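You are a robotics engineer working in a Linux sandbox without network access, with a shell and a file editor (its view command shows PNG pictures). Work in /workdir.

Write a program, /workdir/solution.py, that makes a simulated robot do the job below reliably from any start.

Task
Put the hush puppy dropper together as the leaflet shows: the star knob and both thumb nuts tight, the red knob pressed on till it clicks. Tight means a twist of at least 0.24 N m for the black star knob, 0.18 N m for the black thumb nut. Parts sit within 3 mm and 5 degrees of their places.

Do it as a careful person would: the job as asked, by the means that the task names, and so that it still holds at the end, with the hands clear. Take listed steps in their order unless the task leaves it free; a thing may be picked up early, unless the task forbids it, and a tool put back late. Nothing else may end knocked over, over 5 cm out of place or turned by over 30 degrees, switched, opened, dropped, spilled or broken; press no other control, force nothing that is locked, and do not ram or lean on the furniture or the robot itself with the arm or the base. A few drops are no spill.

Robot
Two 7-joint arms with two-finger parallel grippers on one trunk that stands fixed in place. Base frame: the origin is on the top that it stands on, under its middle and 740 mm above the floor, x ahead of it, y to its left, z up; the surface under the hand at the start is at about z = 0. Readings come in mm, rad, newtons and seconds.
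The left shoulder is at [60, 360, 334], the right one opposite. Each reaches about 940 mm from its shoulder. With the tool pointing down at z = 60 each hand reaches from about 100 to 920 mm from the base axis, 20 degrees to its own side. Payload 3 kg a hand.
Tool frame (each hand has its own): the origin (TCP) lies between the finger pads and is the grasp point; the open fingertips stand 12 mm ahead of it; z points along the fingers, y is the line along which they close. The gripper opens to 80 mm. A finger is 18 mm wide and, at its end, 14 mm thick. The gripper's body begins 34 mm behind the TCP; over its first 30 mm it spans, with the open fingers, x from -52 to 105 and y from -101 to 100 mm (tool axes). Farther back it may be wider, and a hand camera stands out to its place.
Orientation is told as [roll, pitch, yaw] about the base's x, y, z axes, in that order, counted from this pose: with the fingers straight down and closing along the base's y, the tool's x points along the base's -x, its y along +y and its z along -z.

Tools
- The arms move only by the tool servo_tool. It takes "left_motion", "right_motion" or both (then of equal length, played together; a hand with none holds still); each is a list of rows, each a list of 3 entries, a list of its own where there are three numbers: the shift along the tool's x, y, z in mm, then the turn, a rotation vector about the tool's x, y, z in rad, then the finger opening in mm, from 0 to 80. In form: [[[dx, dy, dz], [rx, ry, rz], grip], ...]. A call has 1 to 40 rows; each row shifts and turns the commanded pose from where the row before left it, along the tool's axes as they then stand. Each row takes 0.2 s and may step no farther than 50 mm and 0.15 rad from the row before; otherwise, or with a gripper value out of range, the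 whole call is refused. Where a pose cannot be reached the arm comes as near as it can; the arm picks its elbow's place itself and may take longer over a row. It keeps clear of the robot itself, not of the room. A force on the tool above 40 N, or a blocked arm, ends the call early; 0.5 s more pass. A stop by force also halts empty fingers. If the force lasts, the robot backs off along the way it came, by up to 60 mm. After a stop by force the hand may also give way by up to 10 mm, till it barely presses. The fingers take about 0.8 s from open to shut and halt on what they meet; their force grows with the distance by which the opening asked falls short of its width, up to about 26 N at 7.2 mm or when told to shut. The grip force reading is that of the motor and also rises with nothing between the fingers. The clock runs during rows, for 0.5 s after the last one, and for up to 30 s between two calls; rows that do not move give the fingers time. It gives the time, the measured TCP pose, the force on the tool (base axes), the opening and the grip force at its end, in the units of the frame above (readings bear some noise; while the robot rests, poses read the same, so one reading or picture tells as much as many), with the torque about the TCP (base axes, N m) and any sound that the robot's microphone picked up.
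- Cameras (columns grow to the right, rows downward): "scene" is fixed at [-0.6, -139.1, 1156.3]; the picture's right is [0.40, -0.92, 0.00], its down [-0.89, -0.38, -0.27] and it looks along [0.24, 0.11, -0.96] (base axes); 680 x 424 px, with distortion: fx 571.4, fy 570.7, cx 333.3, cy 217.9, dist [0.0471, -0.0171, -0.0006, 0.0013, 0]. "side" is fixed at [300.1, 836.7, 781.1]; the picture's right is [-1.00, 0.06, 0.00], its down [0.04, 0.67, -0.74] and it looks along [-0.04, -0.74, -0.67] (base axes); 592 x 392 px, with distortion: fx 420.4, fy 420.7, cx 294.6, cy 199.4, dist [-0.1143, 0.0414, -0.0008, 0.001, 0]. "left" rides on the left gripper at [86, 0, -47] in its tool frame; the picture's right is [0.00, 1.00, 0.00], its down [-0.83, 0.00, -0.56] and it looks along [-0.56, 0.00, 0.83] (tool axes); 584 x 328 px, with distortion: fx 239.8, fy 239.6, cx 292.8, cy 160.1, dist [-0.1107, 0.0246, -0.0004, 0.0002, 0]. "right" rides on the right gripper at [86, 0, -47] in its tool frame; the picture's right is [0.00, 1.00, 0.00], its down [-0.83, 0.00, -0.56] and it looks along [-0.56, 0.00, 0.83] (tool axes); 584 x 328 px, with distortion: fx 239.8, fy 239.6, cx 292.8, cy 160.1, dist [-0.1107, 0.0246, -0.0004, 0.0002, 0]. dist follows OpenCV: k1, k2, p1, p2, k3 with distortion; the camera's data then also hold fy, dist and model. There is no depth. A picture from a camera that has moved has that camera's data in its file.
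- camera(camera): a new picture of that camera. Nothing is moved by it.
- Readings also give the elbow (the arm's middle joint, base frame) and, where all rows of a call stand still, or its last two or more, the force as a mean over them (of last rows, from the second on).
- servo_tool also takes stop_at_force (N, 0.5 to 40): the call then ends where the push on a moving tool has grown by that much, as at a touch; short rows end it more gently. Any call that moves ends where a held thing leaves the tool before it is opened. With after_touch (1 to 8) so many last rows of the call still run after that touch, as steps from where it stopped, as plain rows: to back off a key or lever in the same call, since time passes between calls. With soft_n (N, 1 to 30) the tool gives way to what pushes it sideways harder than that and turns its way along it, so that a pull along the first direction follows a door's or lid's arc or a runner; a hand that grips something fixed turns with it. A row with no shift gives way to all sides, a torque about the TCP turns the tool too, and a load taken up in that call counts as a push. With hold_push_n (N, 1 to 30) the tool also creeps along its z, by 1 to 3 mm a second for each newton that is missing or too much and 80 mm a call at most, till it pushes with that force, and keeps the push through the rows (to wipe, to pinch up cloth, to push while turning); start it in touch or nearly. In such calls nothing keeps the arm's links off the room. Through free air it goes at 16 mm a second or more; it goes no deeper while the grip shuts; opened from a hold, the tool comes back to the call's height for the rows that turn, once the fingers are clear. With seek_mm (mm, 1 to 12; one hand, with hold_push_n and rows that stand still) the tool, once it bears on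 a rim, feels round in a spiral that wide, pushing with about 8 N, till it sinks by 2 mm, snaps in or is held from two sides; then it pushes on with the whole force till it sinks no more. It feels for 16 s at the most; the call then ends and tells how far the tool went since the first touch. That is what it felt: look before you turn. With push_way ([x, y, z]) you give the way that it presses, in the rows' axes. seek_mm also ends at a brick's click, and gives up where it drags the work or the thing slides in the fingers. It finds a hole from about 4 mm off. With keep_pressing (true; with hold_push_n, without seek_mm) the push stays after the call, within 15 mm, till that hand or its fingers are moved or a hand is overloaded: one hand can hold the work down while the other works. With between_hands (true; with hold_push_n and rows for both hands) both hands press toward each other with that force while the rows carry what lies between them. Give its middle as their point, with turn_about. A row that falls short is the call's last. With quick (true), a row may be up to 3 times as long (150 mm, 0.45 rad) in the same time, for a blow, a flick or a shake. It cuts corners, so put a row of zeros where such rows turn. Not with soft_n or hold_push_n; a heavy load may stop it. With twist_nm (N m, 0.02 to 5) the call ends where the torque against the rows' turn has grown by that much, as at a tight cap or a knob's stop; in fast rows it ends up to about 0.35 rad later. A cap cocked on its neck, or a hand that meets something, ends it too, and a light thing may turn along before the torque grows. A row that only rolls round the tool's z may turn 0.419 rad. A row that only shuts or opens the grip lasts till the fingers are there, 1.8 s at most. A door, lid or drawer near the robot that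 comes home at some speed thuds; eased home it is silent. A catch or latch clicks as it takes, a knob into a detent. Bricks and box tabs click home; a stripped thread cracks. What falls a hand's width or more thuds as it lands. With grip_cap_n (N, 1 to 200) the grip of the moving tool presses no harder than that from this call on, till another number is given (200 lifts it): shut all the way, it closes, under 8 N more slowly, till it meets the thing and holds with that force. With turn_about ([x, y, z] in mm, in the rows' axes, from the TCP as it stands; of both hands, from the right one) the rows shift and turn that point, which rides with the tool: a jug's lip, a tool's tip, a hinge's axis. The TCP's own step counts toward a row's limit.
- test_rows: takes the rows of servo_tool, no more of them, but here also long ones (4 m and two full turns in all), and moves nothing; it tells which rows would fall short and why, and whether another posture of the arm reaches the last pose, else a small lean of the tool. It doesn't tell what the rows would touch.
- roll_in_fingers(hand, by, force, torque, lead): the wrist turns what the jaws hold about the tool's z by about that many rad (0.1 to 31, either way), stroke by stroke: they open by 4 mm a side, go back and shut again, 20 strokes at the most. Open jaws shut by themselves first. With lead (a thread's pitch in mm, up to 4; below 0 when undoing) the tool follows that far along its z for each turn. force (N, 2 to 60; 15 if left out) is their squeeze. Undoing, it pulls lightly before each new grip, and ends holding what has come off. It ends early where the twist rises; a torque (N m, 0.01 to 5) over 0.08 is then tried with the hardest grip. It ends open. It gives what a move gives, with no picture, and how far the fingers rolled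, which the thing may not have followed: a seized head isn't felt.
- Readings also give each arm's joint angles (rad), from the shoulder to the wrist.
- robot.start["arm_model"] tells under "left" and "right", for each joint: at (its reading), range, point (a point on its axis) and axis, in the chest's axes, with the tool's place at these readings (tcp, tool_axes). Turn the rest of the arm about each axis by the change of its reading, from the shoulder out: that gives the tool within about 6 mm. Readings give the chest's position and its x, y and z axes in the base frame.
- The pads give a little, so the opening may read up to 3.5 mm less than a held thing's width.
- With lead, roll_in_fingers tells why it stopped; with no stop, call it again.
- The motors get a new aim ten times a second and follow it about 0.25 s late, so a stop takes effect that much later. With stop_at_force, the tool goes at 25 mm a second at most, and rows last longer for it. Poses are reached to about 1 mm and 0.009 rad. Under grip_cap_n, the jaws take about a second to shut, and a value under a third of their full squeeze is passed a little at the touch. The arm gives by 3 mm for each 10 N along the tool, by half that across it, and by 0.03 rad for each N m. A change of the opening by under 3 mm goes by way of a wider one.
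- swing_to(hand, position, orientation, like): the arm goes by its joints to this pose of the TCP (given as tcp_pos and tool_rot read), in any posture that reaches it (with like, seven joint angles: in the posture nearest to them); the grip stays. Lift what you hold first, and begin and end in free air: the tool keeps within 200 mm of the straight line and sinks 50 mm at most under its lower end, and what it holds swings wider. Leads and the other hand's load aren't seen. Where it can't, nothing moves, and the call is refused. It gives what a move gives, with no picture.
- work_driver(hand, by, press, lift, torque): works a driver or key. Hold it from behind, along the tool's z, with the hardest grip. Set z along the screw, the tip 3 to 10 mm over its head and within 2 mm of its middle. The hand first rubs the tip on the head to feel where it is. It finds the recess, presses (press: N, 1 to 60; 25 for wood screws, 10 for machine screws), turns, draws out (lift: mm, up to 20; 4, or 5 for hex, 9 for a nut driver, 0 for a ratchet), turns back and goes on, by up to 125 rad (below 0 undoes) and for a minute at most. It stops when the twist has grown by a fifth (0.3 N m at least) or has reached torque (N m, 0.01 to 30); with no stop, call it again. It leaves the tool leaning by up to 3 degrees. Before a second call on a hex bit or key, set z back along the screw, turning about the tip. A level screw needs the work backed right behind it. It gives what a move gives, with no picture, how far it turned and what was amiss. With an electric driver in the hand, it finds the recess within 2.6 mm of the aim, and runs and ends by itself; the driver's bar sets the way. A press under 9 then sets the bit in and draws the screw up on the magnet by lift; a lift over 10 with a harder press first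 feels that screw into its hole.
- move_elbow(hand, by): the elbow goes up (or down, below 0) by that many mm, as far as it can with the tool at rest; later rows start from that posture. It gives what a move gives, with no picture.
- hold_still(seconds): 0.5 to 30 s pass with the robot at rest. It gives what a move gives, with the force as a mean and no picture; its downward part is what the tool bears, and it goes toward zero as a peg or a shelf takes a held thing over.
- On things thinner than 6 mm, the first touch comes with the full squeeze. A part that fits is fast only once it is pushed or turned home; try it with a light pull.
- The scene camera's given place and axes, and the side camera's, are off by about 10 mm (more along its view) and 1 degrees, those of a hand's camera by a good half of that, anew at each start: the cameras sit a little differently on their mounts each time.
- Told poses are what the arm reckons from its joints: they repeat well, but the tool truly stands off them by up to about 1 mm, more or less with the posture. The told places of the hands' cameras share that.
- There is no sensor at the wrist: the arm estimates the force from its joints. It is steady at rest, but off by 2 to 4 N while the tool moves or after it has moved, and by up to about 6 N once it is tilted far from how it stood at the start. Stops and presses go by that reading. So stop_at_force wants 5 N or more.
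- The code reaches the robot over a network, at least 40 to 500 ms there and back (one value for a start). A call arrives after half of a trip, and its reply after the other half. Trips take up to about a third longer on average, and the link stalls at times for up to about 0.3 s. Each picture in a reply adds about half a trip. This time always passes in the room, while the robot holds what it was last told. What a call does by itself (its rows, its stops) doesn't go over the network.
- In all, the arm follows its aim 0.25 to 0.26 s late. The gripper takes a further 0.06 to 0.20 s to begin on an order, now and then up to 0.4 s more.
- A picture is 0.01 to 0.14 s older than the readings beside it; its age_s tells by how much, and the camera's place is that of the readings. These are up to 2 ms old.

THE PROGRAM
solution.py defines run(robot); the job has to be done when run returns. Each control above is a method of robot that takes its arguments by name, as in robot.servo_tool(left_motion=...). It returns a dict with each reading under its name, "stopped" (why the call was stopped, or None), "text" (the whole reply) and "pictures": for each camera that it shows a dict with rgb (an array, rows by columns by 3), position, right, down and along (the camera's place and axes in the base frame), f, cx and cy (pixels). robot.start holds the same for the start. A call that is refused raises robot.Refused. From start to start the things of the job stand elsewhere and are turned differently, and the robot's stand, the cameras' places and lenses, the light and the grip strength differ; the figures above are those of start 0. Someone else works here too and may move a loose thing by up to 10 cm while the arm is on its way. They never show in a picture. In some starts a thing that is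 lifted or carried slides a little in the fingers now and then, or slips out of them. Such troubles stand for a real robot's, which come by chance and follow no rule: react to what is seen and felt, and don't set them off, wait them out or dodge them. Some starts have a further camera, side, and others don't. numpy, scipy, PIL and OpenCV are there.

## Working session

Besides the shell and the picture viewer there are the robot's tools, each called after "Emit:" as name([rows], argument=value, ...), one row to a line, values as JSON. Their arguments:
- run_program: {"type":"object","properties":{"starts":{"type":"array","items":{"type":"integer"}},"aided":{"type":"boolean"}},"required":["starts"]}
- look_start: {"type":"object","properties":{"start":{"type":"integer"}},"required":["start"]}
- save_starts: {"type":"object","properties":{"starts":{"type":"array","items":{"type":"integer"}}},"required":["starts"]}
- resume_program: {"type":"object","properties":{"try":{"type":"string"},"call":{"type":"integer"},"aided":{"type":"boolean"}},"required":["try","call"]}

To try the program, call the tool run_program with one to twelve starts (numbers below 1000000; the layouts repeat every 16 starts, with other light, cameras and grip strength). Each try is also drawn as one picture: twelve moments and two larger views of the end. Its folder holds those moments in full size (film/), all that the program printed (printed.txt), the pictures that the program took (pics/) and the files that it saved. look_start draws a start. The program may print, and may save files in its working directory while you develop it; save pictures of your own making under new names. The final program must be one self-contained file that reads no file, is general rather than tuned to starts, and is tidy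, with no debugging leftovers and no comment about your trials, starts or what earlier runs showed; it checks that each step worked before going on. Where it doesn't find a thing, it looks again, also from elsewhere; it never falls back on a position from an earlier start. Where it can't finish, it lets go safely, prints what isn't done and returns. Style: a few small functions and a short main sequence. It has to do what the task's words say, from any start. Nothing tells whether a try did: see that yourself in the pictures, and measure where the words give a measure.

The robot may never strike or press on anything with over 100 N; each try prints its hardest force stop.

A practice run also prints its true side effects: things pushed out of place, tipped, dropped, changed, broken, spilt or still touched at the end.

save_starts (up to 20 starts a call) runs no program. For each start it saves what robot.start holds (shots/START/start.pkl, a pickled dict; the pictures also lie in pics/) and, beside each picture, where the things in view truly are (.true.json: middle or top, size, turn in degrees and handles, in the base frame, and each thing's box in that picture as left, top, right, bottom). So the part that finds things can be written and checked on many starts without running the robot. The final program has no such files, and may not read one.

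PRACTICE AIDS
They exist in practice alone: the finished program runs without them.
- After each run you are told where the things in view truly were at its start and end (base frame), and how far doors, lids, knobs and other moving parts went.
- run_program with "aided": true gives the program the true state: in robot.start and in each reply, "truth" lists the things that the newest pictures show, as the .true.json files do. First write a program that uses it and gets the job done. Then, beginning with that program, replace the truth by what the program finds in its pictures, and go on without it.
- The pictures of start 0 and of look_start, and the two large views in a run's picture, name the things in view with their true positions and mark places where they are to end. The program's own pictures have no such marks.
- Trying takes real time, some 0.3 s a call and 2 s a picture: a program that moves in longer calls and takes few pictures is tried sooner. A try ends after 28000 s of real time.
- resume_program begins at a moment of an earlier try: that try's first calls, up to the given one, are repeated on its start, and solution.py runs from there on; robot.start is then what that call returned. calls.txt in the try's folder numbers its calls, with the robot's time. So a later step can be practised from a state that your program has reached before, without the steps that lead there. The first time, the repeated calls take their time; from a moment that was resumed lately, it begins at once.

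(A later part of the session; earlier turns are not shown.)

```bash
cd /workdir && cat src/40_find*
```

```text
# ---------------------------------------------------------------- finding

CELL = 5
TABLE = np.stack(np.meshgrid(np.arange(20, 700, CELL), np.arange(-640, 760, CELL), 0.0, indexing="ij"), -1)[:, :, 0]
FREE = (15, 15, 15, 0.5, 0.5, 0.5)
LEVEL = (15, 15, 15, 1e-4, 1e-4, 0.5)


def attitudes(leans, headings, spins=1):
    """Orientations: spun about the own axis, leant over by these degrees, and headed all round."""
    return [turn(Z * heading) @ turn(X * np.radians(degrees)) @ turn(Z * spin / 2)
            for degrees, heading, spin in product(leans, angles(headings), angles(spins))]


TUMBLED = attitudes([0, 180], 1) + attitudes([30, 150], 8) + attitudes([60, 90, 120], 14)

# A kind's colour, the height and size of its patch from above, the likeness of a sure match, its ways of resting.
Look = namedtuple("Look", "colour height size sure rests")
LOOKS = {
    "stand": Look("teal", 15, 45, 0.55, attitudes([0], 60)),
    "bridge": Look("teal", 18, 12, 0.7, attitudes([0], 72)[:36] + attitudes([90], 72)[:36]),
    "arm": Look("white", 20, 18, 0.6, attitudes([0, 168], 60)),
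    "hopper": Look("steel", 70, 28, 0.5, attitudes([0], 48)[:24] + attitudes([62], 36) + attitudes([180], 48)[:24]),
    "ring": Look("red", 14, 15, 0.62, attitudes([0], 1) + attitudes([30], 8)),
    "plunger": Look("red", 26, 9, 0.5, attitudes([0], 1) + attitudes([75, 93], 48)),
    "red knob": Look("red", 24, 10, 0.72, TUMBLED),
    "cup": Look("white", 22, 18, 0.72, TUMBLED),
    "nozzle": Look("white", 34, 14, 0.6, TUMBLED),
    "thumb nut": Look("black", 13, 8, 0.76, TUMBLED),
    "star knob": Look("black", 22, 11, 0.66, TUMBLED),
    "spring": Look("steel", 20, 6, 0.6, attitudes([0], 1) + attitudes([60], 14) + attitudes([90], 24)[:12]),
}


def top_view(views, colour, height, hidden_by=()):
    """The mean share of a colour over the table at this height."""
    total, count = np.zeros((2,) + TABLE.shape[:2])
    for view in views:
        pixels, shown = view.project(TABLE + height * Z), view.clear * (1 - view.cover(*hidden_by))
        total += sample(view.colours[colour] * shown, pixels) / 255
        count += sample(shown, pixels)
    return total / (count + 0.3)


def likely_spots(kind, views, known, count=8):
    """Places where a patch of the kind's colour and size lies amid bare table."""
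    colour, height, size = LOOKS[kind][:3]
    share, bare = top_view(views, colour, height), top_view(views, "ground", 4) > 0.6
    xx, xy, yy = (ndimage.gaussian_filter(share, size / CELL, order, mode="nearest") for order in ((2, 0), 1, (0, 2)))
    patches = -(xx + yy + np.hypot(xx - yy, 2 * xy)) * (size / CELL) ** 2
    patches *= ndimage.gaussian_filter(1.0 * bare, (20 + size) / CELL, mode="constant")
    peaks = (patches == ndimage.maximum_filter(patches, 5)) & (patches > 0.001)
    spots = TABLE[peaks][np.argsort(-patches[peaks])] + height * Z
    for part in known:
        spots = spots[cKDTree(part.skin[:, :2]).query(spots[:, :2])[0] > 6]
    return spots[:count]


def rough_match(part, views):
    """The part shifted to where its edges and colour match the pictures best, with a score."""
    probes, best = [], np.zeros(3)
    for view in views:
        _, pixels, normals, weights = view.outline(part, most=100)
        if len(pixels):
            pick = np.searchsorted(weights.cumsum(), np.linspace(0.01, 0.99, 50) * weights.sum())
            layer = np.round(np.arctan2(normals[pick, 1], normals[pick, 0]) * 8 / np.pi) % 8
            probes.append((view, pixels[pick] + np.outer(layer, (0, len(view.rgb))),
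                           view.project(apply(part.pose, part.shape.skin[:25]))))
    for span, heights in ((np.linspace(-0.9, 0.9, 9 + 2 * int(part.shape.radius / 14)) * part.shape.radius, [8]),
                          (np.linspace(-5, 5, 5), [-8, 0, 8])):
        shifts = best + np.stack(np.meshgrid(span, span, heights), -1).reshape(-1, 3)
        scores = np.zeros(len(shifts))
        for view, edges, inside in probes:
            slide = view.project(part.centre + shifts) - view.project(part.centre)
            scores += sample(view.edge_maps, edges[:, None] + slide).mean(0)
            scores += sample(view.colours[LOOKS[part.kind].colour], inside[:, None] + slide).mean(0) / 2
        best = shifts[scores.argmax()]
    return scores.max(), part.moved(shift(best))


def likeness(part, views, others=()):
    """How well the pictures show this part at this pose, by edges and colour (0 to 1)."""
    points, shares = part.skin[:150], [np.zeros(10)]
    if part.kind == "plunger":
        points = apply(part.pose, part.shape.skin[abs(part.shape.skin[:, 2] - 26) < 7])
    for view in views:
        shown = view.sees(points)
        for other in others:
            if other is not part:
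                shown &= ~other.hides(points, view.eye)
        shares.append(sample(view.colours[LOOKS[part.kind].colour], view.project(points))[shown] / 255)
    return support([part], views, others) * min(0.3 + 1.4 * np.concatenate(shares).mean(), 1)


def settle(part, views, others=(), reaches=(6, 4, 3, 2, 2)):
    """The part fitted to the pictures; exactly upright or flat unless they clearly show a lean."""
    part = part.moved(fit([part], views, FREE, others, reaches))
    if part.kind in REVERSIBLE and lean(part.pose) > np.pi / 2:
        part = Part(part.kind, part.pose @ turn(np.pi * X, part.shape.centre))
    skew = (lean(part.pose) + np.pi / 4) % (np.pi / 2) - np.pi / 4
    if abs(skew) > 0.3:
        return part
    level = part.moved(turn(unit(np.cross(part.pose[:3, 2], Z)) * skew, part.centre))
    level = level.moved(fit([level], views, LEVEL, others, (3, 2)))
    return level if support([level], views, others) > support([part], views, others) - 0.06 else part


def overlap(part, others):
    return any(other.shape.contains(apply(inverse(other.pose), part.skin)).mean() > 0.15
               or part.shape.contains(apply(inverse(part.pose), other.skin)).mean() > 0.15 for other in others)


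def match(kind, spot, rests, views, known):
    """Poses near a spot that a part of this kind could have, each with its likeness."""
    views = sorted((view for view in views if view.sees(spot[None])[0]), key=lambda view: norm(view.eye - spot))[:6]
    others = [part for part in known if norm(part.centre - spot) < part.shape.radius + SHAPES[kind].radius + 20]
    guesses = []
    for part in [Part(kind, rest) for rest in rests if len(views) > 1]:
        patch = apply(part.pose, 26 * Z) if kind == "plunger" else part.centre
        guesses.append(rough_match(part.moved(shift([*(spot - patch)[:2], -part.skin[:, 2].min()])), views[:4]))
    fits = [settle(part, views, others) for _, part in sorted(guesses, key=lambda guess: -guess[0])[:1 + len(rests) // 25]]
    return [(likeness(part, views, others) + 0.03 * (lean(part.pose) < 0.01), part) for part in fits
            if -5 < part.skin[:, 2].min() < 25 and not overlap(part, others)]


def find(kind, views, known):
    """What may be a part of this kind, besides the known ones: likeness and part, the best first."""
    spots, matches = likely_spots(kind, views, known), []
    for upright, spot in product((True, False), spots):
        matches += match(kind, spot, [rest for rest in LOOKS[kind].rests if (lean(rest) < 0.01) == upright], views, known)
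        if any(score > LOOKS[kind].sure for score, _ in matches):
            break
    return sorted(matches, key=lambda found: -found[0])
```

```bash
cd /workdir && cat src/50_arm*
```

```text
# ---------------------------------------------------------------- the arms

HAND_SPHERES = np.array([(0, 0, -170, 85), (0, 0, -120, 85), (0, 70, -65, 62), (0, -70, -65, 62), (80, 0, -60, 68)])
SPHERE_RADII = np.append(np.repeat([105, 98, 95], 6), HAND_SPHERES[:, 3])


class Arm:
    """One arm with its gripper and camera. load is the part that it has in a hold, posed in the tool's frame."""

    def __init__(self, robot, side, readings):
        self.robot, self.side, self.readings = robot, side, readings
        self.mount, self.opening, self.load, self.hold = MOUNT, 80.0, None, None
        model = readings["arm_model"][side]
        chest = frame(np.transpose(readings["chest axes"]), readings["chest position"])
        self.zero, self.limits = np.array(model["at"]), np.transpose(model["range"])
        self.points, self.axes = apply(chest, model["point"]), unit(model["axis"] @ chest[:3, :3].T)
        self.zero_pose = chest @ frame(np.transpose(model["tool_axes"]), model["tcp"])
        self.sense = np.sign(self.axes[0, 2])

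    def chain(self, joints):
        """For rows of joint angles: the tool poses, and each joint's point and axis."""
        pose, points, axes = np.tile(np.eye(4), (len(joints), 1, 1)), [], []
        for angle, point, axis in zip((joints - self.zero).T, self.points, self.axes):
            points.append(pose[:, :3, :3] @ point + pose[:, :3, 3])
            axes.append(pose[:, :3, :3] @ axis)
            pose = pose @ turn(angle[:, None] * axis, point)
        return pose @ self.zero_pose, np.stack(points, 1), np.stack(axes, 1)

    def solve(self, goals, joints, rounds):
        """The joint angles nearest to the given ones for tool poses, and whether these are reached."""
        for _ in range(rounds):
            pose, points, axes = self.chain(joints)
            error = np.hstack([(goals - pose)[:, :3, 3], 250 * turn_vector(goals @ inverse(pose))])
            effect = np.concatenate([np.cross(axes, pose[:, None, :3, 3] - points), 250 * axes], 2)
            step = effect @ np.linalg.solve(effect.transpose(0, 2, 1) @ effect + 400 * np.eye(6), error[..., None])
            step = step[..., 0] / np.maximum(abs(step).max(1) / 0.25, 1)
            joints = np.clip(joints + step, self.limits[0] + 0.1, self.limits[1] - 0.1)
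        return joints, norm(error, axis=1) < 1

    def postures(self, goals):
        """Elbow-up joint angles for tool poses, and whether these are reached."""
        wrist = goals[:, :3, 3] - 200 * goals[:, :3, 2] - self.points[0]
        bearing = np.arctan2(wrist[:, 1], wrist[:, 0])
        yaw = np.arctan2(-goals[:, 1, 0] - goals[:, 0, 1], goals[:, 1, 1] - goals[:, 0, 0])
        joints, middle = np.tile([0, 0, 0, 2.3, 0, 0.85, 0], (len(goals), 1)), self.limits[:, 6].mean()
        joints[:, 0] = self.sense * bearing
        joints[:, 6] = (self.sense * (bearing - yaw) - middle + np.pi) % (2 * np.pi) + middle - np.pi
        return self.solve(goals, joints, 40)

    def track(self, ways, joints):
        """The joint angles with which the arm follows rows of tool poses, starting from the given ones."""
        course = [np.broadcast_to(joints, (len(ways), 7))]
        for goals in ways.swapaxes(0, 1):
            course.append(self.solve(goals, course[-1], 6)[0])
        return np.stack(course[1:], 1)

    def spare_angles(self, joints):
        return np.minimum(joints - self.limits[0], self.limits[1] - joints)

    def spheres(self, joints):
        """The middles of the spheres that stand for the upper arm, forearm, wrist and hand."""
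        poses, points, _ = self.chain(joints)
        links = np.linspace(points[:, [1, 3, 4]], points[:, [3, 4, 6]], 6, axis=2).reshape(len(joints), -1, 3)
        return np.hstack([links, HAND_SPHERES[:, :3] @ poses[:, :3, :3].transpose(0, 2, 1) + poses[:, None, :3, 3]])

    def elbow_edge(self, joints):
        """The least y that the elbow takes up."""
        _, points, axes = self.chain(joints)
        return points[:, 3, 1] - 60 * abs(axes[:, 3, 1]) - 65

    def reading(self, name):
        return np.array(self.readings[f"{self.side}_{name}"], float)

    @property
    def pose(self):
        return frame(Rotation.from_euler("xyz", self.reading("tool_rot")).as_matrix(), self.reading("tcp_pos")) @ DOWN

    @property
    def joints(self):
        return self.reading("joint angles")

    @property
    def sounds(self):
        """What has been heard since a part was last picked up."""
        return self.readings.get("sounds", "")

    @property
    def width(self):
        return float(self.reading("gripper_width"))

    def call(self, tool, **arguments):
        try:
            reply = getattr(self.robot, tool)(**arguments)
        except self.robot.Refused as refusal:
            raise Refusal(f"{tool} was refused ({refusal})") from refusal
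        self.readings.update(reply, sounds=f"{self.sounds} {reply.get('heard') or ''}".strip())
        if self.load and self.width < self.hold.width / 2:
            self.load = None
            raise Setback(f"the {self.hold.kind} slipped out of the fingers")
        return reply

    def rows(self, poses):
        changes = inverse([self.pose, *poses[:-1]]) @ poses
        return [[change[:3, 3].tolist(), turn_vector(change).tolist(), self.opening] for change in changes]

    def servo(self, poses, **options):
        return self.call("servo_tool", **{f"{self.side}_motion": self.rows(poses)}, **options)

    def can_follow(self, *goals):
        return "every row is in reach" in self.call("test_rows", **{f"{self.side}_motion": self.rows(goals)})["text"]

    def follow(self, goals, step, **options):
        """Moves straight from goal to goal and tells what stopped it. A load that only slides does not."""
        poses = np.concatenate([steps(start, end, step, 0.12) for start, end in zip((self.pose, *goals), goals)])
        for first in range(0, len(poses), 40):
            stop = self.servo(poses[first:first + 40], **options)["stopped"]
            if stop and "left the tool" in stop:
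                return self.follow(poses[norm(poses - self.pose, axis=(1, 2)).argmin():], step, **options)
            if stop:
                return stop
        return None

    def glide(self, *goals, step=35):
        """Moves through free air."""
        if stop := self.follow(goals, step):
            raise Setback(f"the {self.side} hand was stopped ({stop})")

    def feel(self, goal, force=6):
        """Moves straight and slowly; tells whether a touch ended the move."""
        return bool(self.follow([goal], 2.5, stop_at_force=force))

    def push(self, force, rows=5, **options):
        """Presses straight down with this force."""
        return self.servo([self.pose] * rows, hold_push_n=force, push_way=(-self.pose[2, :3]).tolist(), **options)

    def swing(self, goal, joints):
        orientation = Rotation.from_matrix((goal @ DOWN)[:3, :3]).as_euler("xyz")
        reply = self.call("swing_to", hand=self.side, position=goal[:3, 3].tolist(),
                          orientation=orientation.tolist(), like=joints.tolist())
        if reply["stopped"]:
            raise Setback(f"the {self.side} arm was stopped ({reply['stopped']})")

    def grip(self, opening):
        self.opening = float(opening)
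        self.servo([self.pose] * 2, grip_cap_n=200)

    def has_hold(self):
        return max(self.hold.width - 6, self.hold.width / 2) < self.width < self.hold.width + 4

    def roll(self, angle, pitch, about, speed=0.4, **options):
        """Turns the hand about an axis along its fingers, following a thread; tells what stopped it."""
        count = int(abs(angle) / speed) + 1
        rows = [[[0, 0, pitch * angle / count / 2 / np.pi], [0, 0, angle / count], self.opening]] * count
        return self.call("servo_tool", **{f"{self.side}_motion": rows}, turn_about=[*about[:2], 0], **options)["stopped"]

    def look(self):
        self.call("hold_still", seconds=0.5)
        picture = self.call("camera", camera=self.side)["pictures"][self.side]
        return View(picture, self.pose, self.width, self.mount, self.load)


# ---------------------------------------------------------------- free space

def hand_boxes(width, opening):
    """The hand's half on tool +y as boxes: lower and upper corners, and the gap wanted round each."""
    inner, outer = width / 2, opening / 2
    boxes = np.array([(-9.5, inner, -9, 9.5, outer + 15, 10.5, 3), (-11, inner, -17, 11, outer + 22, -9, 4),
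                      (-12, inner + 6, -34, 12, outer + 27, -17, 4), (-32, 0, -110, 32, 103, -34, 8),
                      (-52, 0, -95, 105, 22, -34, 8), (-55, 0, -210, 55, 55, -110, 20)])
    return boxes[:, :3], boxes[:, 3:6], boxes[:, 6]


def hand_gaps(boxes, tool, points):
    """The distances of points from the hand, in units of the wanted gap."""
    low, high, wanted = boxes
    local = (points - tool[:3, 3]) @ tool[:3, :3]
    local[:, 1] = abs(local[:, 1])
    near = (local[:, 2] < 22) & (local[:, 1] < 130) & (abs(local[:, 0] - 20) < 120)
    gaps, local = np.full(len(points), 9.0), local[near, None]
    gaps[near] = (norm(local - np.clip(local, low, high), axis=2) / wanted).min(1)
    return gaps


def gap_cost(gaps):
    return 2 * np.exp(-2 * np.maximum(gaps, 0)) + BLOCKED * (gaps < 0.15)


def column(x, y, radii, heights):
    levels = np.arange(10, heights[-1], 15)
    return turned(*zip(np.interp(levels, heights, radii), levels), at=(x, y)).reshape(-1, 3)


BLOCKED = 100
CEILING, RIGHT_WALL = 390, -540
HAND_UNDERSIDE = np.array([*product((0,), (-50, 0, 50), (12,)), *product((-40, 40), (-100, -50, 0, 50, 100), (-34, -110)),
                           *product((105,), (0,), (-34, -95)), *product((-60, 60), (-60, 60), (-170, -250, -330))])
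TRUNK = np.vstack([column(0, 0, (50, 48, 0), (0, 130, 165)), column(-60, 0, (26, 26), (0, 800)),
                   *[column(60, y, (78, 60, 65, 105, 105, 60), (0, 140, 220, 290, 370, 410)) for y in (360, -360)]])


class Room:
    """What is known of the table: loose and seated parts, the boards, and space not seen to be free."""

    def __init__(self):
        self.loose, self.seated, self.fixtures = [], [], []
        self.floor, self.bare = np.zeros(TABLE.shape[:2]), np.zeros(TABLE.shape[:2], bool)
        self.unseen, self.risk = np.zeros((0, 3)), np.zeros(0)

    def things(self, without=None):
        return [part for part in self.loose + self.seated + self.fixtures if part is not without]

    def chart(self, views):
        """Maps the boards and the bare table, and clears the space through which they were seen."""
        outlines = [part.skin for part in self.loose + self.seated]
        patches, _ = ndimage.label(top_view(views, "ground", 4, outlines) > 0.6)
        self.bare = ndimage.binary_fill_holes(patches == np.bincount(patches[patches > 0]).argmax())
        yellow = ndimage.binary_opening(self.bare * top_view(views, "yellow", 8, outlines) > 0.5, iterations=2)
        patches, count = ndimage.label(ndimage.binary_dilation(yellow, iterations=5))
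        self.floor[:] = 0
        for label in range(1, count + 1):
            cv2.fillConvexPoly(self.floor, cv2.convexHull(np.argwhere((yellow * patches).T == label)), 8)
        cells = TABLE[::3, ::3][~self.bare[::3, ::3], None] + np.arange(20, 280, 15)[:, None] * Z
        free = np.zeros(cells.shape[:2], bool)
        for view in views:
            ground = cv2.morphologyEx(view.colours["ground"] * view.clear, cv2.MORPH_OPEN, np.ones((7, 7)))
            landing = view.eye + (cells - view.eye) * view.eye[2] / np.maximum(view.eye - cells, 1)[..., 2:]
            free |= (self.lookup(self.bare, landing) > 0) & (sample(ground, view.project(cells)) > 128)
        self.unseen, marks = cells[free.cumsum(1) == 0], landmarks(views)
        marks = marks[self.lookup(self.bare, marks) == 0]
        beneath = (marks[:, None] - np.arange(10, 280, 15)[:, None] * Z).reshape(-1, 3)
        self.risk = 0.004 + 0.3 * np.exp(-self.unseen[:, 2] / 30) + 3 * (cKDTree(beneath).query(self.unseen)[0] < 18)

    @staticmethod
    def lookup(chart, points):
        return sample(chart.astype(np.float32), (points - TABLE[0, 0])[..., 1::-1] / CELL)

    def skins(self, without=None):
        return np.vstack([np.zeros((0, 3)), *[part.skin for part in self.things(without)]])

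    def obstacles(self, without=None):
        return np.vstack([TRUNK, self.skins(without)])

    def crowding(self, tools, width, opening, without=None):
        """A cost for each tool pose that grows as the hand nears anything."""
        boxes = low, high, wanted = hand_boxes(width, opening)
        corners = np.array([np.where(pick, low, high) * (1, side, 1) for *pick, side in product(*[(0, 1)] * 3, (1, -1))])
        middle, spread = tools[:, :3, 3].mean(0), norm(np.ptp(tools[:, :3, 3], axis=0)) + 260
        solid, near = self.obstacles(without), norm(self.unseen - middle, axis=1) < spread
        solid, unseen, risk, costs = solid[norm(solid - middle, axis=1) < spread], self.unseen[near], self.risk[near], []
        for tool in tools:
            placed = apply(tool, corners)
            gap = ((placed[..., 2] - self.lookup(self.floor, placed)) / wanted).min()
            costs.append(gap_cost(2 * gap) + gap_cost((TABLE[-1, 0, 0] - placed[..., 0].max()) / 20))
            if costs[-1] < BLOCKED:
                costs[-1] += gap_cost(hand_gaps(boxes, tool, solid).min(initial=9))
                costs[-1] += risk[hand_gaps(boxes, tool, unseen) < 1].sum()
        return np.array(costs)

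    def headroom(self, tools, load):
        """How far each tool pose has to rise for the hand and its load to be well above everything."""
        cloud = np.vstack([self.skins(), self.unseen[(self.risk > 1) | (self.unseen[:, 2] < 90)]])
        tops = np.full(TABLE.shape[:2], 35.0 if load else 140.0 if self.bare.any() else 250.0)
        cells = np.ravel_multi_index(((cloud - TABLE[0, 0])[:, :2].T / CELL).astype(int), tops.shape, mode="clip")
        np.maximum.at(tops.ravel(), cells, cloud[:, 2])
        body = np.vstack([HAND_UNDERSIDE, load.skin[:100]]) if load else HAND_UNDERSIDE
        placed = body @ tools[:, :3, :3].transpose(0, 2, 1) + tools[:, None, :3, 3]
        return (self.lookup(ndimage.maximum_filter(tops, 17), placed) + 35 - placed[..., 2]).max(1)

    def distance_to_tall(self, spots, without):
        cloud = np.vstack([self.obstacles(without), self.unseen])
        return cKDTree(cloud[cloud[:, 2] > 45, :2]).query(spots[:, :2])[0]

    def free_spots(self, radius, without):
        """Places on the table or a board with this much level, empty room round them."""
        empty = self.bare & (ndimage.morphological_gradient(self.floor, 3) == 0)
        spots = (TABLE + self.floor[..., None] * Z)[ndimage.distance_transform_edt(empty) * CELL > min(radius, 50)]
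        return spots[cKDTree(self.obstacles(without)[:, :2]).query(spots[:, :2])[0] > radius]
```

```bash
cd /workdir && cat src/60_plan*
```

```text
# ---------------------------------------------------------------- grasps

TILTS = np.radians([*range(-180, 180, 15), -38, -22, 22, 38])


class Hold:
    """A way of gripping a kind of part.

    places lists (point, closing direction, cost) in the part's frame, depths how far the TCP may stay
    behind such a point. The fingers come with the opening and close to the width; they still get a
    grip if a touch stops them early by no more than the shortfall.
    """

    def __init__(self, kind, places, depths, width, opening, shortfall=4.5):
        self.kind, self.places, self.depths = kind, places, depths
        self.width, self.opening, self.shortfall = width, float(opening), shortfall

    @cached_property
    def grasps(self):
        """The tool poses in the part's frame, and their costs."""
        boxes, found = hand_boxes(self.width + 6, self.opening), []
        for (point, closing, cost), tilt, depth in product(self.places, TILTS, self.depths):
            along = -Y if closing[2] else -Z
            pose = frame(np.column_stack([np.cross(closing, along), closing, along]), point)
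            pose = pose @ turn(tilt * Y) @ shift(-depth * Z)
            if (along[2] or abs(tilt) < 0.1) and hand_gaps(boxes, pose, SHAPES[self.kind].skin).min() > 0.1:
                found.append((pose, cost + 2 * abs(tilt) + 0.15 * abs(depth - self.depths[0])))
        return [np.array(column) for column in zip(*found)]


def across(*heights):
    return [((0, 0, height), X, 0.4 * rank) for rank, height in enumerate(heights)]


def both_ways(places):
    return [(point, sign * closing, cost) for point, closing, cost in places for sign in (1, -1)]


def radial(radius, height, middle, turns):
    ways = [apply(turn((middle + angle) * Z), X) for angle in turns]
    return both_ways([(radius * way + height * Z, way, abs(angle)) for way, angle in zip(ways, turns)])


HOLDS = [
    Hold("cup", across(18), (0, 5), 55.6, 68),
    Hold("arm", both_ways([((0, y, 9), X, abs(y - 44) / 15) for y in (34, 44, 58, 72)]), (4.5, 7), 35.8, 48),
    Hold("arm", both_ways([((x, 0, 9), Y, 4) for x in (-39, 39)]), (4.5, 7), 19.6, 30),
    Hold("star knob", radial(0.6, 20, 0, [0]), (0, 5, 9), 35.5, 47),
    Hold("star knob", both_ways([((0, 0, 20), apply(turn(a * Z), X), 3) for a in (-0.21, 0.21)]), (0, 5, 9), 35.5, 47),
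    Hold("nozzle", across(39), (9, 5, 0), 46, 57),
    Hold("nozzle", [((0, 0, 52), X, 3)], (4, 8), 30, 38),
    Hold("ring", radial(18.6, 2.5, 0, [0]), (11,), 8.7, 21),
    Hold("hopper", radial(50.5, 68, np.pi / 2, (0, 0.35, -0.35, 0.7, -0.7, 0.95, -0.95)), (0, 5), 3, 22, 12),
    Hold("plunger", across(104), (0, 4, 7), 12, 32),
    Hold("spring", across(27, 20), (5, 0, 9), 19.4, 31),
    Hold("spring", [((0, 0, 16.2), Z, 3)], (5, 9, 12, 14), 32.5, 43),
    Hold("bridge", [((x, 0, 5), Y, abs(x) / 20) for x in (0, 18, -18)], (8,), 24, 38),
    Hold("thumb nut", across(9), (5, 7, 9, 11), 27.6, 38),
    Hold("red knob", across(22.4), (0, 4), 32, 43),
]
SYMMETRY = {"arm": 1, "hopper": 2, "bridge": 2, "star knob": 5}
STAND_OFF = 80
PARKS = {"left": shift((290, 660, CEILING)) @ turn(0.9 * Z) @ DOWN, "right": shift((340, -385, CEILING)) @ DOWN}
Plan = namedtuple("Plan", "cost arm hold pose grasp direct")


def usual_hold(kind):
    return next(hold for hold in HOLDS if hold.kind == kind)


def spins(kind):
    """The turns about its own axis that leave a part as it was."""
    return turn(np.outer(angles(SYMMETRY.get(kind, 24)), Z))


@cache
def final_lean(kind, degrees):
    """The lean at which a part comes to rest when it is set down with about this one."""
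    def height(angle):
        part = Part(kind, turn(np.radians(angle) * X))
        return part.centre[2] - part.skin[:, 2].min()

    degrees = 5 * round(degrees / 5) + 5
    while (lower := min((degrees, degrees - 5, degrees + 5), key=height)) != degrees:
        degrees = lower
    return np.radians(abs(degrees))


# ---------------------------------------------------------------- planning

class Planner:
    """Chooses arms, grasps and ways through the room."""

    def __init__(self, arms, room):
        self.arms, self.room = arms, room
        self.parks = {arm: PARKS[arm.side] for arm in arms}

    def other(self, arm):
        return self.arms[arm is self.arms[0]]

    @cache
    def rest_of_robot(self, arm):
        """Spheres (middle, radius) for the trunk and the other arm when it is parked."""
        other = self.other(arm)
        parked = np.column_stack([other.spheres(other.postures(self.parks[other][None])[0])[0], SPHERE_RADII])
        posts = [(*other.points[0, :2], 330, 78), (-60, 0, 800, 25), (0, 0, 130, 22)]
        return np.vstack([parked, [(x, y, z, radius) for x, y, top, radius in posts for z in range(0, top, 60)]])

    def strain(self, arm, joints):
        """A cost for each posture from the arm's joint limits and the room that its links need."""
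        costs = np.exp(-arm.spare_angles(joints) / 0.15).sum(1) + np.exp(3 - 5 * joints[:, 3]) + 0.3 * joints[:, 2] ** 2
        spheres, robot = arm.spheres(joints), self.rest_of_robot(arm)
        spare = (cdist(spheres.reshape(-1, 3), robot[:, :3]) - robot[:, 3]).min(1).reshape(len(joints), -1)
        spare = (spare - SPHERE_RADII).min(1)
        gaps = cKDTree(self.room.skins()[::5]).query(spheres[:, :18], distance_upper_bound=200)[0].min(1)
        costs += gap_cost((gaps - 62) / 25) + gap_cost((arm.elbow_edge(joints) - RIGHT_WALL) / 25)
        return costs + 3 * np.exp(-spare / 20) + BLOCKED * (spare < -25)

    def reaching(self, arm, tools):
        joints, reached = arm.postures(tools)
        return np.where(reached, self.strain(arm, joints), np.inf)

    def effort(self, arm, hold, tools, without):
        """A cost for each tool pose of going there, gripping or letting go, and leaving again."""
        shape, tools = tools.shape[:-2], tools.reshape(-1, 4, 4)
        costs, back = np.where(lean(tools) > 1.4, 0.0, np.inf), tools @ shift(-STAND_OFF * Z)
        for poses, share, penalty in ((tools, 1, np.inf), (back, 0.3, np.inf), (shift(50 * Z) @ tools, 0.3, np.inf),
                                      (shift(50 * Z) @ back, 0.1, 3), (shift(100 * Z) @ back, 0.1, 3)):
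            for measure in (lambda some: self.reaching(arm, some),
                            lambda some: self.room.crowding(some, hold.width, hold.opening, without)):
                if (possible := costs < BLOCKED).any():
                    more = measure(poses[possible])
                    costs[possible] += np.where(more < BLOCKED, share * more, penalty)
        return costs.reshape(shape)

    def seating(self, arm, hold, grasps, seat, without=None):
        """For each grasp: the cost of seating the part with it, and the part's best pose on the seat."""
        targets = seat @ spins(hold.kind)
        costs = np.full((len(grasps), len(targets)), np.inf)
        usable = lean(grasps) > (np.pi - 0.15 if hold.kind == "ring" else 1.4)
        costs[usable] = self.effort(arm, hold, targets @ grasps[usable, None], without)
        return costs.min(1), targets[costs.argmin(1)]

    def fitter(self, part, seat):
        """The least cost of seating a part that lies handy, and the arm that has it."""
        hold = usual_hold(part.kind)
        grasps, costs = (column[hold.grasps[1] < 1.9] for column in hold.grasps)
        return min(((min(20, *self.seating(arm, hold, grasps, seat, part)[0] + costs), arm) for arm in self.arms),
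                   key=lambda option: option[0])

    def resting(self, arm, hold, grasps, part, fitter):
        """For each grasp: the cost of putting the part down for the fitting arm, and its best pose there."""
        spots, targets, prices = self.room.free_spots(part.shape.radius + 22, part), [np.eye(4)], [np.inf]
        places = np.array([arm.points[0], fitter.points[0], part.centre, self.room.seated[0].pose[:3, 3]])
        to_arm, to_fitter, to_part, to_dropper = cdist(places[:, :2], spots[:, :2])
        awkward = ((to_arm - 470) / 300) ** 4 + ((to_fitter - 470) / 160) ** 4 + 2 * (to_part < 60) + to_part / 100
        awkward += 3 * np.exp(-(self.room.distance_to_tall(spots, part) / 90) ** 2) + 6 * np.exp(-(to_dropper / 130) ** 2)
        leans = np.unique(np.maximum(np.round(np.degrees(lean(part.pose)), -1) - (0, 45, 60, 75, 180), 0))
        for _ in range(min(4, len(spots))):
            spot, price = spots[awkward.argmin()], awkward.min()
            awkward[norm(spots - spot, axis=1) < 70] += 10
            for attitude in attitudes(leans, 12):
                resting = Part(part.kind, attitude)
                targets.append(shift(spot - (*resting.centre[:2], resting.skin[:, 2].min() - 0.5)) @ attitude)
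                final = final_lean(part.kind, round(np.degrees(lean(attitude))))
                prices.append(price + 6 * np.sqrt(final) + 2 * abs(final - lean(attitude))
                              + 0.3 * norm(turn_vector(attitude @ inverse(part.pose))))
        costs = self.effort(arm, hold, np.array(targets) @ grasps[:, None], part) + prices
        return costs.min(1), np.array(targets)[costs.argmin(1)]

    def short_hop(self, plan, part):
        """The tool poses of a short, low way that takes a part from where it lies to a level spot."""
        tool, spots = part.pose @ plan.grasp, self.room.free_spots(part.shape.radius + 10, part)
        offsets = spots - part.pose[:3, 3]
        offsets = offsets[np.argsort(norm(offsets, axis=1))[:200:5]]
        costs = self.effort(plan.arm, plan.hold, shift(offsets + Z) @ tool, part) + norm(offsets, axis=1) / 100
        ways = shift(np.linspace(0, offsets * (1, 1, 0), 6, axis=1) + 14 * Z)
        costs += self.room.crowding((ways @ tool).reshape(-1, 4, 4), 0, 70, part).reshape(len(ways), -1).max(1)
        best = costs.argmin()
        print("hop", offsets[best], costs[best])  # dev
        return [*(ways @ tool)[best, [0, -1]], shift(offsets[best] + 2 * Z) @ tool]

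    def picks(self, arm, hold, grasps, part, avoid):
        """For each grasp: the cost of picking the part up with it, and the part's pose that goes with it."""
        poses = part.pose @ spins(part.kind)
        if part.kind in REVERSIBLE:
            poses = np.concatenate([poses, poses @ turn(np.pi * X, part.shape.centre)])
        tools = poses @ grasps[:, None]
        costs = self.effort(arm, hold, tools, part) + 0.5 * (np.pi - lean(tools)) ** 2
        for failed in avoid:
            change = inverse(failed.pose @ failed.grasp) @ tools
            costs += 4 * (failed.arm is arm) * (norm(change[..., :3, 3], axis=-1) < 20) * (change.trace(0, 2, 3) > 3.8)
        return costs.min(1), poses[costs.argmin(1)]

    def access(self, part, *more_things):
        """The least cost of picking a part up, were these things in the room as well."""
        hold = usual_hold(part.kind)
        self.room.fixtures += more_things
        cost = min(self.picks(arm, hold, hold.grasps[0], part, [])[0].min() for arm in self.arms)
        self.room.fixtures = [thing for thing in self.room.fixtures if thing not in more_things]
        return cost

    def choose(self, part, seat, avoid):
        """The best plan for picking a part up: to seat it directly or else to put it down handier first."""
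        least, fitter = self.fitter(part, seat)
        holds, plans = [hold for hold in HOLDS if hold.kind == part.kind], []
        for hold, limit in [(holds[0], 1.9), *product(holds, [np.inf])]:
            grasps, costs = (column[hold.grasps[1] < limit] for column in hold.grasps)
            for arm in self.arms:
                picks, poses = self.picks(arm, hold, grasps, part, avoid)
                direct, staged = np.full((2, len(grasps)), np.inf)
                able = picks < BLOCKED
                direct[able] = (picks + costs)[able] + self.seating(arm, hold, grasps[able], seat, part)[0]
                if limit == np.inf and picks.min() + least + 3 < min([BLOCKED, *direct] + [plan.cost for plan in plans]):
                    few = np.argsort(picks + costs / 2)[:min(12, able.sum())]
                    staged[few] = (picks + costs / 2)[few] + self.resting(arm, hold, grasps[few], part, fitter)[0] + least + 3
                best = np.minimum(direct, staged).argmin()
                plans.append(Plan(min(direct[best], staged[best]), arm, hold, poses[best], grasps[best], direct[best] < staged[best]))
            if min(plan.cost for plan in plans) < least + 3:
                break
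        plan = min(plans, key=lambda option: option.cost)
        print("choose", part.kind, plan.arm.side, "total %.1f" % plan.cost, "direct" if plan.direct else "STAGED", "fitter", fitter.side, "%.1f" % least, "tilt %.0f world %.0f" % (np.degrees(np.pi - lean(plan.grasp)), np.degrees(np.pi - lean(plan.pose @ plan.grasp))), plan.grasp[:3, 3].round())  # dev
        return plan

    def handiest(self, tools, wound_back=0):
        """The best arm and the best of these tool poses, with the wrist wound back by about this angle."""
        options = []
        for arm in self.arms:
            wound = arm.sense * (arm.limits[:, 6].mean() - arm.postures(tools)[0][:, 6])
            costs = sum(self.reaching(arm, shift(rise * Z) @ tools) for rise in (0, 40, STAND_OFF))
            costs += 6 * abs(wound - wound_back) + 3 * self.is_parked(arm)
            options.append((costs.min(), arm, tools[costs.argmin()]))
        return min(options, key=lambda option: option[0])[1:]

    def way_cost(self, arm, courses):
        """A cost for each of several ways, which are given as rows of postures."""
        joints = courses[:, 1:].reshape(-1, 7)
        tools = arm.chain(joints)[0]
        costs = self.strain(arm, joints) + self.room.crowding(tools, 0, max(arm.width, arm.opening) + 10)
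        costs += BLOCKED * (arm.spare_angles(joints).min(1) < 0.101)
        if arm.load:
            skins = np.array([apply(tool, arm.load.skin[:300]) for tool in tools])
            costs += gap_cost(cKDTree(self.room.obstacles()).query(skins, distance_upper_bound=30)[0].min(1) / 8 - 0.4)
        costs = costs.reshape(len(courses), -1)
        return costs.mean(1) + 5 * (costs.max(1) > BLOCKED)

    def is_free(self, arm, goal):
        way = between(arm.pose, goal, np.linspace(0, 1, 9))
        return self.way_cost(arm, arm.track(way[None], arm.joints))[0] < 4 and arm.can_follow(goal)

    def overhead(self, arm, tools):
        """The tool poses, each raised until it is well above everything."""
        rises = np.minimum(np.maximum(self.room.headroom(tools, arm.load), 0), CEILING - tools[:, 2, 3])
        return shift(np.outer(rises, Z)) @ tools

    def way_up(self, arm, pose, joints):
        """A pose above everything that lies on a free straight line from this one, and the posture there."""
        options = []
        for reach, rightings in ((0, [0]), (90, [0, 0.5]), (160, [0.5, 1])):
            ends = [shift((*offset, reach)) @ pose @ turn(righting * np.cross(Z, -pose[2, :3]))
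                    for offset in circle(reach, angles(8 if reach else 1)) for righting in rightings]
            tops = self.overhead(arm, np.array(ends))
            courses = arm.track(np.array([between(pose, top, np.linspace(0, 1, 9)) for top in tops]), joints)
            costs = np.where(arm.postures(tops)[1], self.way_cost(arm, courses) + reach / 300, np.inf)
            options += zip(costs, tops, courses[:, -1])
            cost, top, posture = min(options, key=lambda option: option[0])
            if cost < 1.8:
                break
        return top, posture

    def crossings(self, arm, goal, posture):
        """Ways over everything to a pose. Each has three stretches; in the second only the wrist rolls."""
        first, fractions, ways = arm.postures(arm.pose[None])[0][0], np.linspace(0, 1, 13), []
        first[6] += 2 * np.pi * round((arm.joints - first)[6] / 2 / np.pi)
        low = min(arm.pose[2, 3], goal[2, 3])
        for (ahead, height), share in product(((0, low), (0, 300), (420, low)), (0.75, 0.5, 1, 0.25, 0)):
            joints = np.tile(first + share * (posture - first), (len(fractions), 1))
            joints[:, 6] = np.linspace(first[6], posture[6], len(fractions))
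            roll = arm.chain(joints)[0]
            roll[:, 0, 3], roll[:, 2, 3] = max(roll[0, 0, 3], ahead), height
            way = np.vstack([between(arm.pose, roll[0], fractions), roll, between(roll[-1], goal, fractions)])
            slopes = cdist(way[:, :2, 3], way[:, :2, 3])
            way[1:-1, 2, 3] = (self.overhead(arm, way)[:, 2, 3] - slopes).max(1)[1:-1]
            ways.append(way)
        return np.split(np.array(ways), 3, axis=1)

    def cruise(self, arm, goal, posture):
        """Crosses in rows, as long swings stray from their line; a swing rolls the wrist on the spot."""
        there, roll, onward = self.crossings(arm, goal, posture)
        before, after = arm.track(there, arm.joints), arm.track(onward[:, ::-1], posture)[:, ::-1]
        costs = self.way_cost(arm, np.hstack([before, np.linspace(before[:, -1], after[:, 0], 13, axis=1), after]))
        costs += np.linspace(0, 0.6, len(costs))
        choices = np.argsort(costs)[:(costs < costs.min() + 2).sum()]
        way = next((way for way in choices if arm.can_follow(*there[way], *roll[way], *onward[way])), None)
        if way is None and costs.min() > 5:
            raise Setback(f"the {arm.side} arm finds no way")
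        way = choices[0] if way is None else way
        print("cruise", arm.side, way, "%.1f" % costs[way], np.array([there[way, 0], roll[way, 0], goal])[:, :3, 3].round().tolist(), (after[way, 0] - before[way, -1]).round(1))  # dev
        arm.glide(*there[way, 1:], step=45)
        try:
            arm.swing(roll[way, -1], after[way, 0])
        except Refusal:
            arm.glide(*roll[way])
        arm.glide(*onward[way, 1:], step=45)

    def is_parked(self, arm):
        return norm(arm.pose - self.parks[arm]) < 10

    def park(self, arm):
        if not self.is_parked(arm):
            self.travel(arm, self.parks[arm])

    def travel(self, arm, goal):
        """Takes a hand to a pose in free air: straight if that is short and free, else over everything."""
        if goal is not self.parks[arm]:
            self.park(self.other(arm))
        posture = arm.postures(goal[None])[0][0]
        if not (abs(posture - arm.joints).max() < 0.7 and self.is_free(arm, goal)):
            arm.glide(self.way_up(arm, arm.pose, arm.joints)[0])
            self.cruise(arm, *self.way_up(arm, goal, posture))
        if norm(goal - arm.pose) > 3:
            arm.glide(goal)
```

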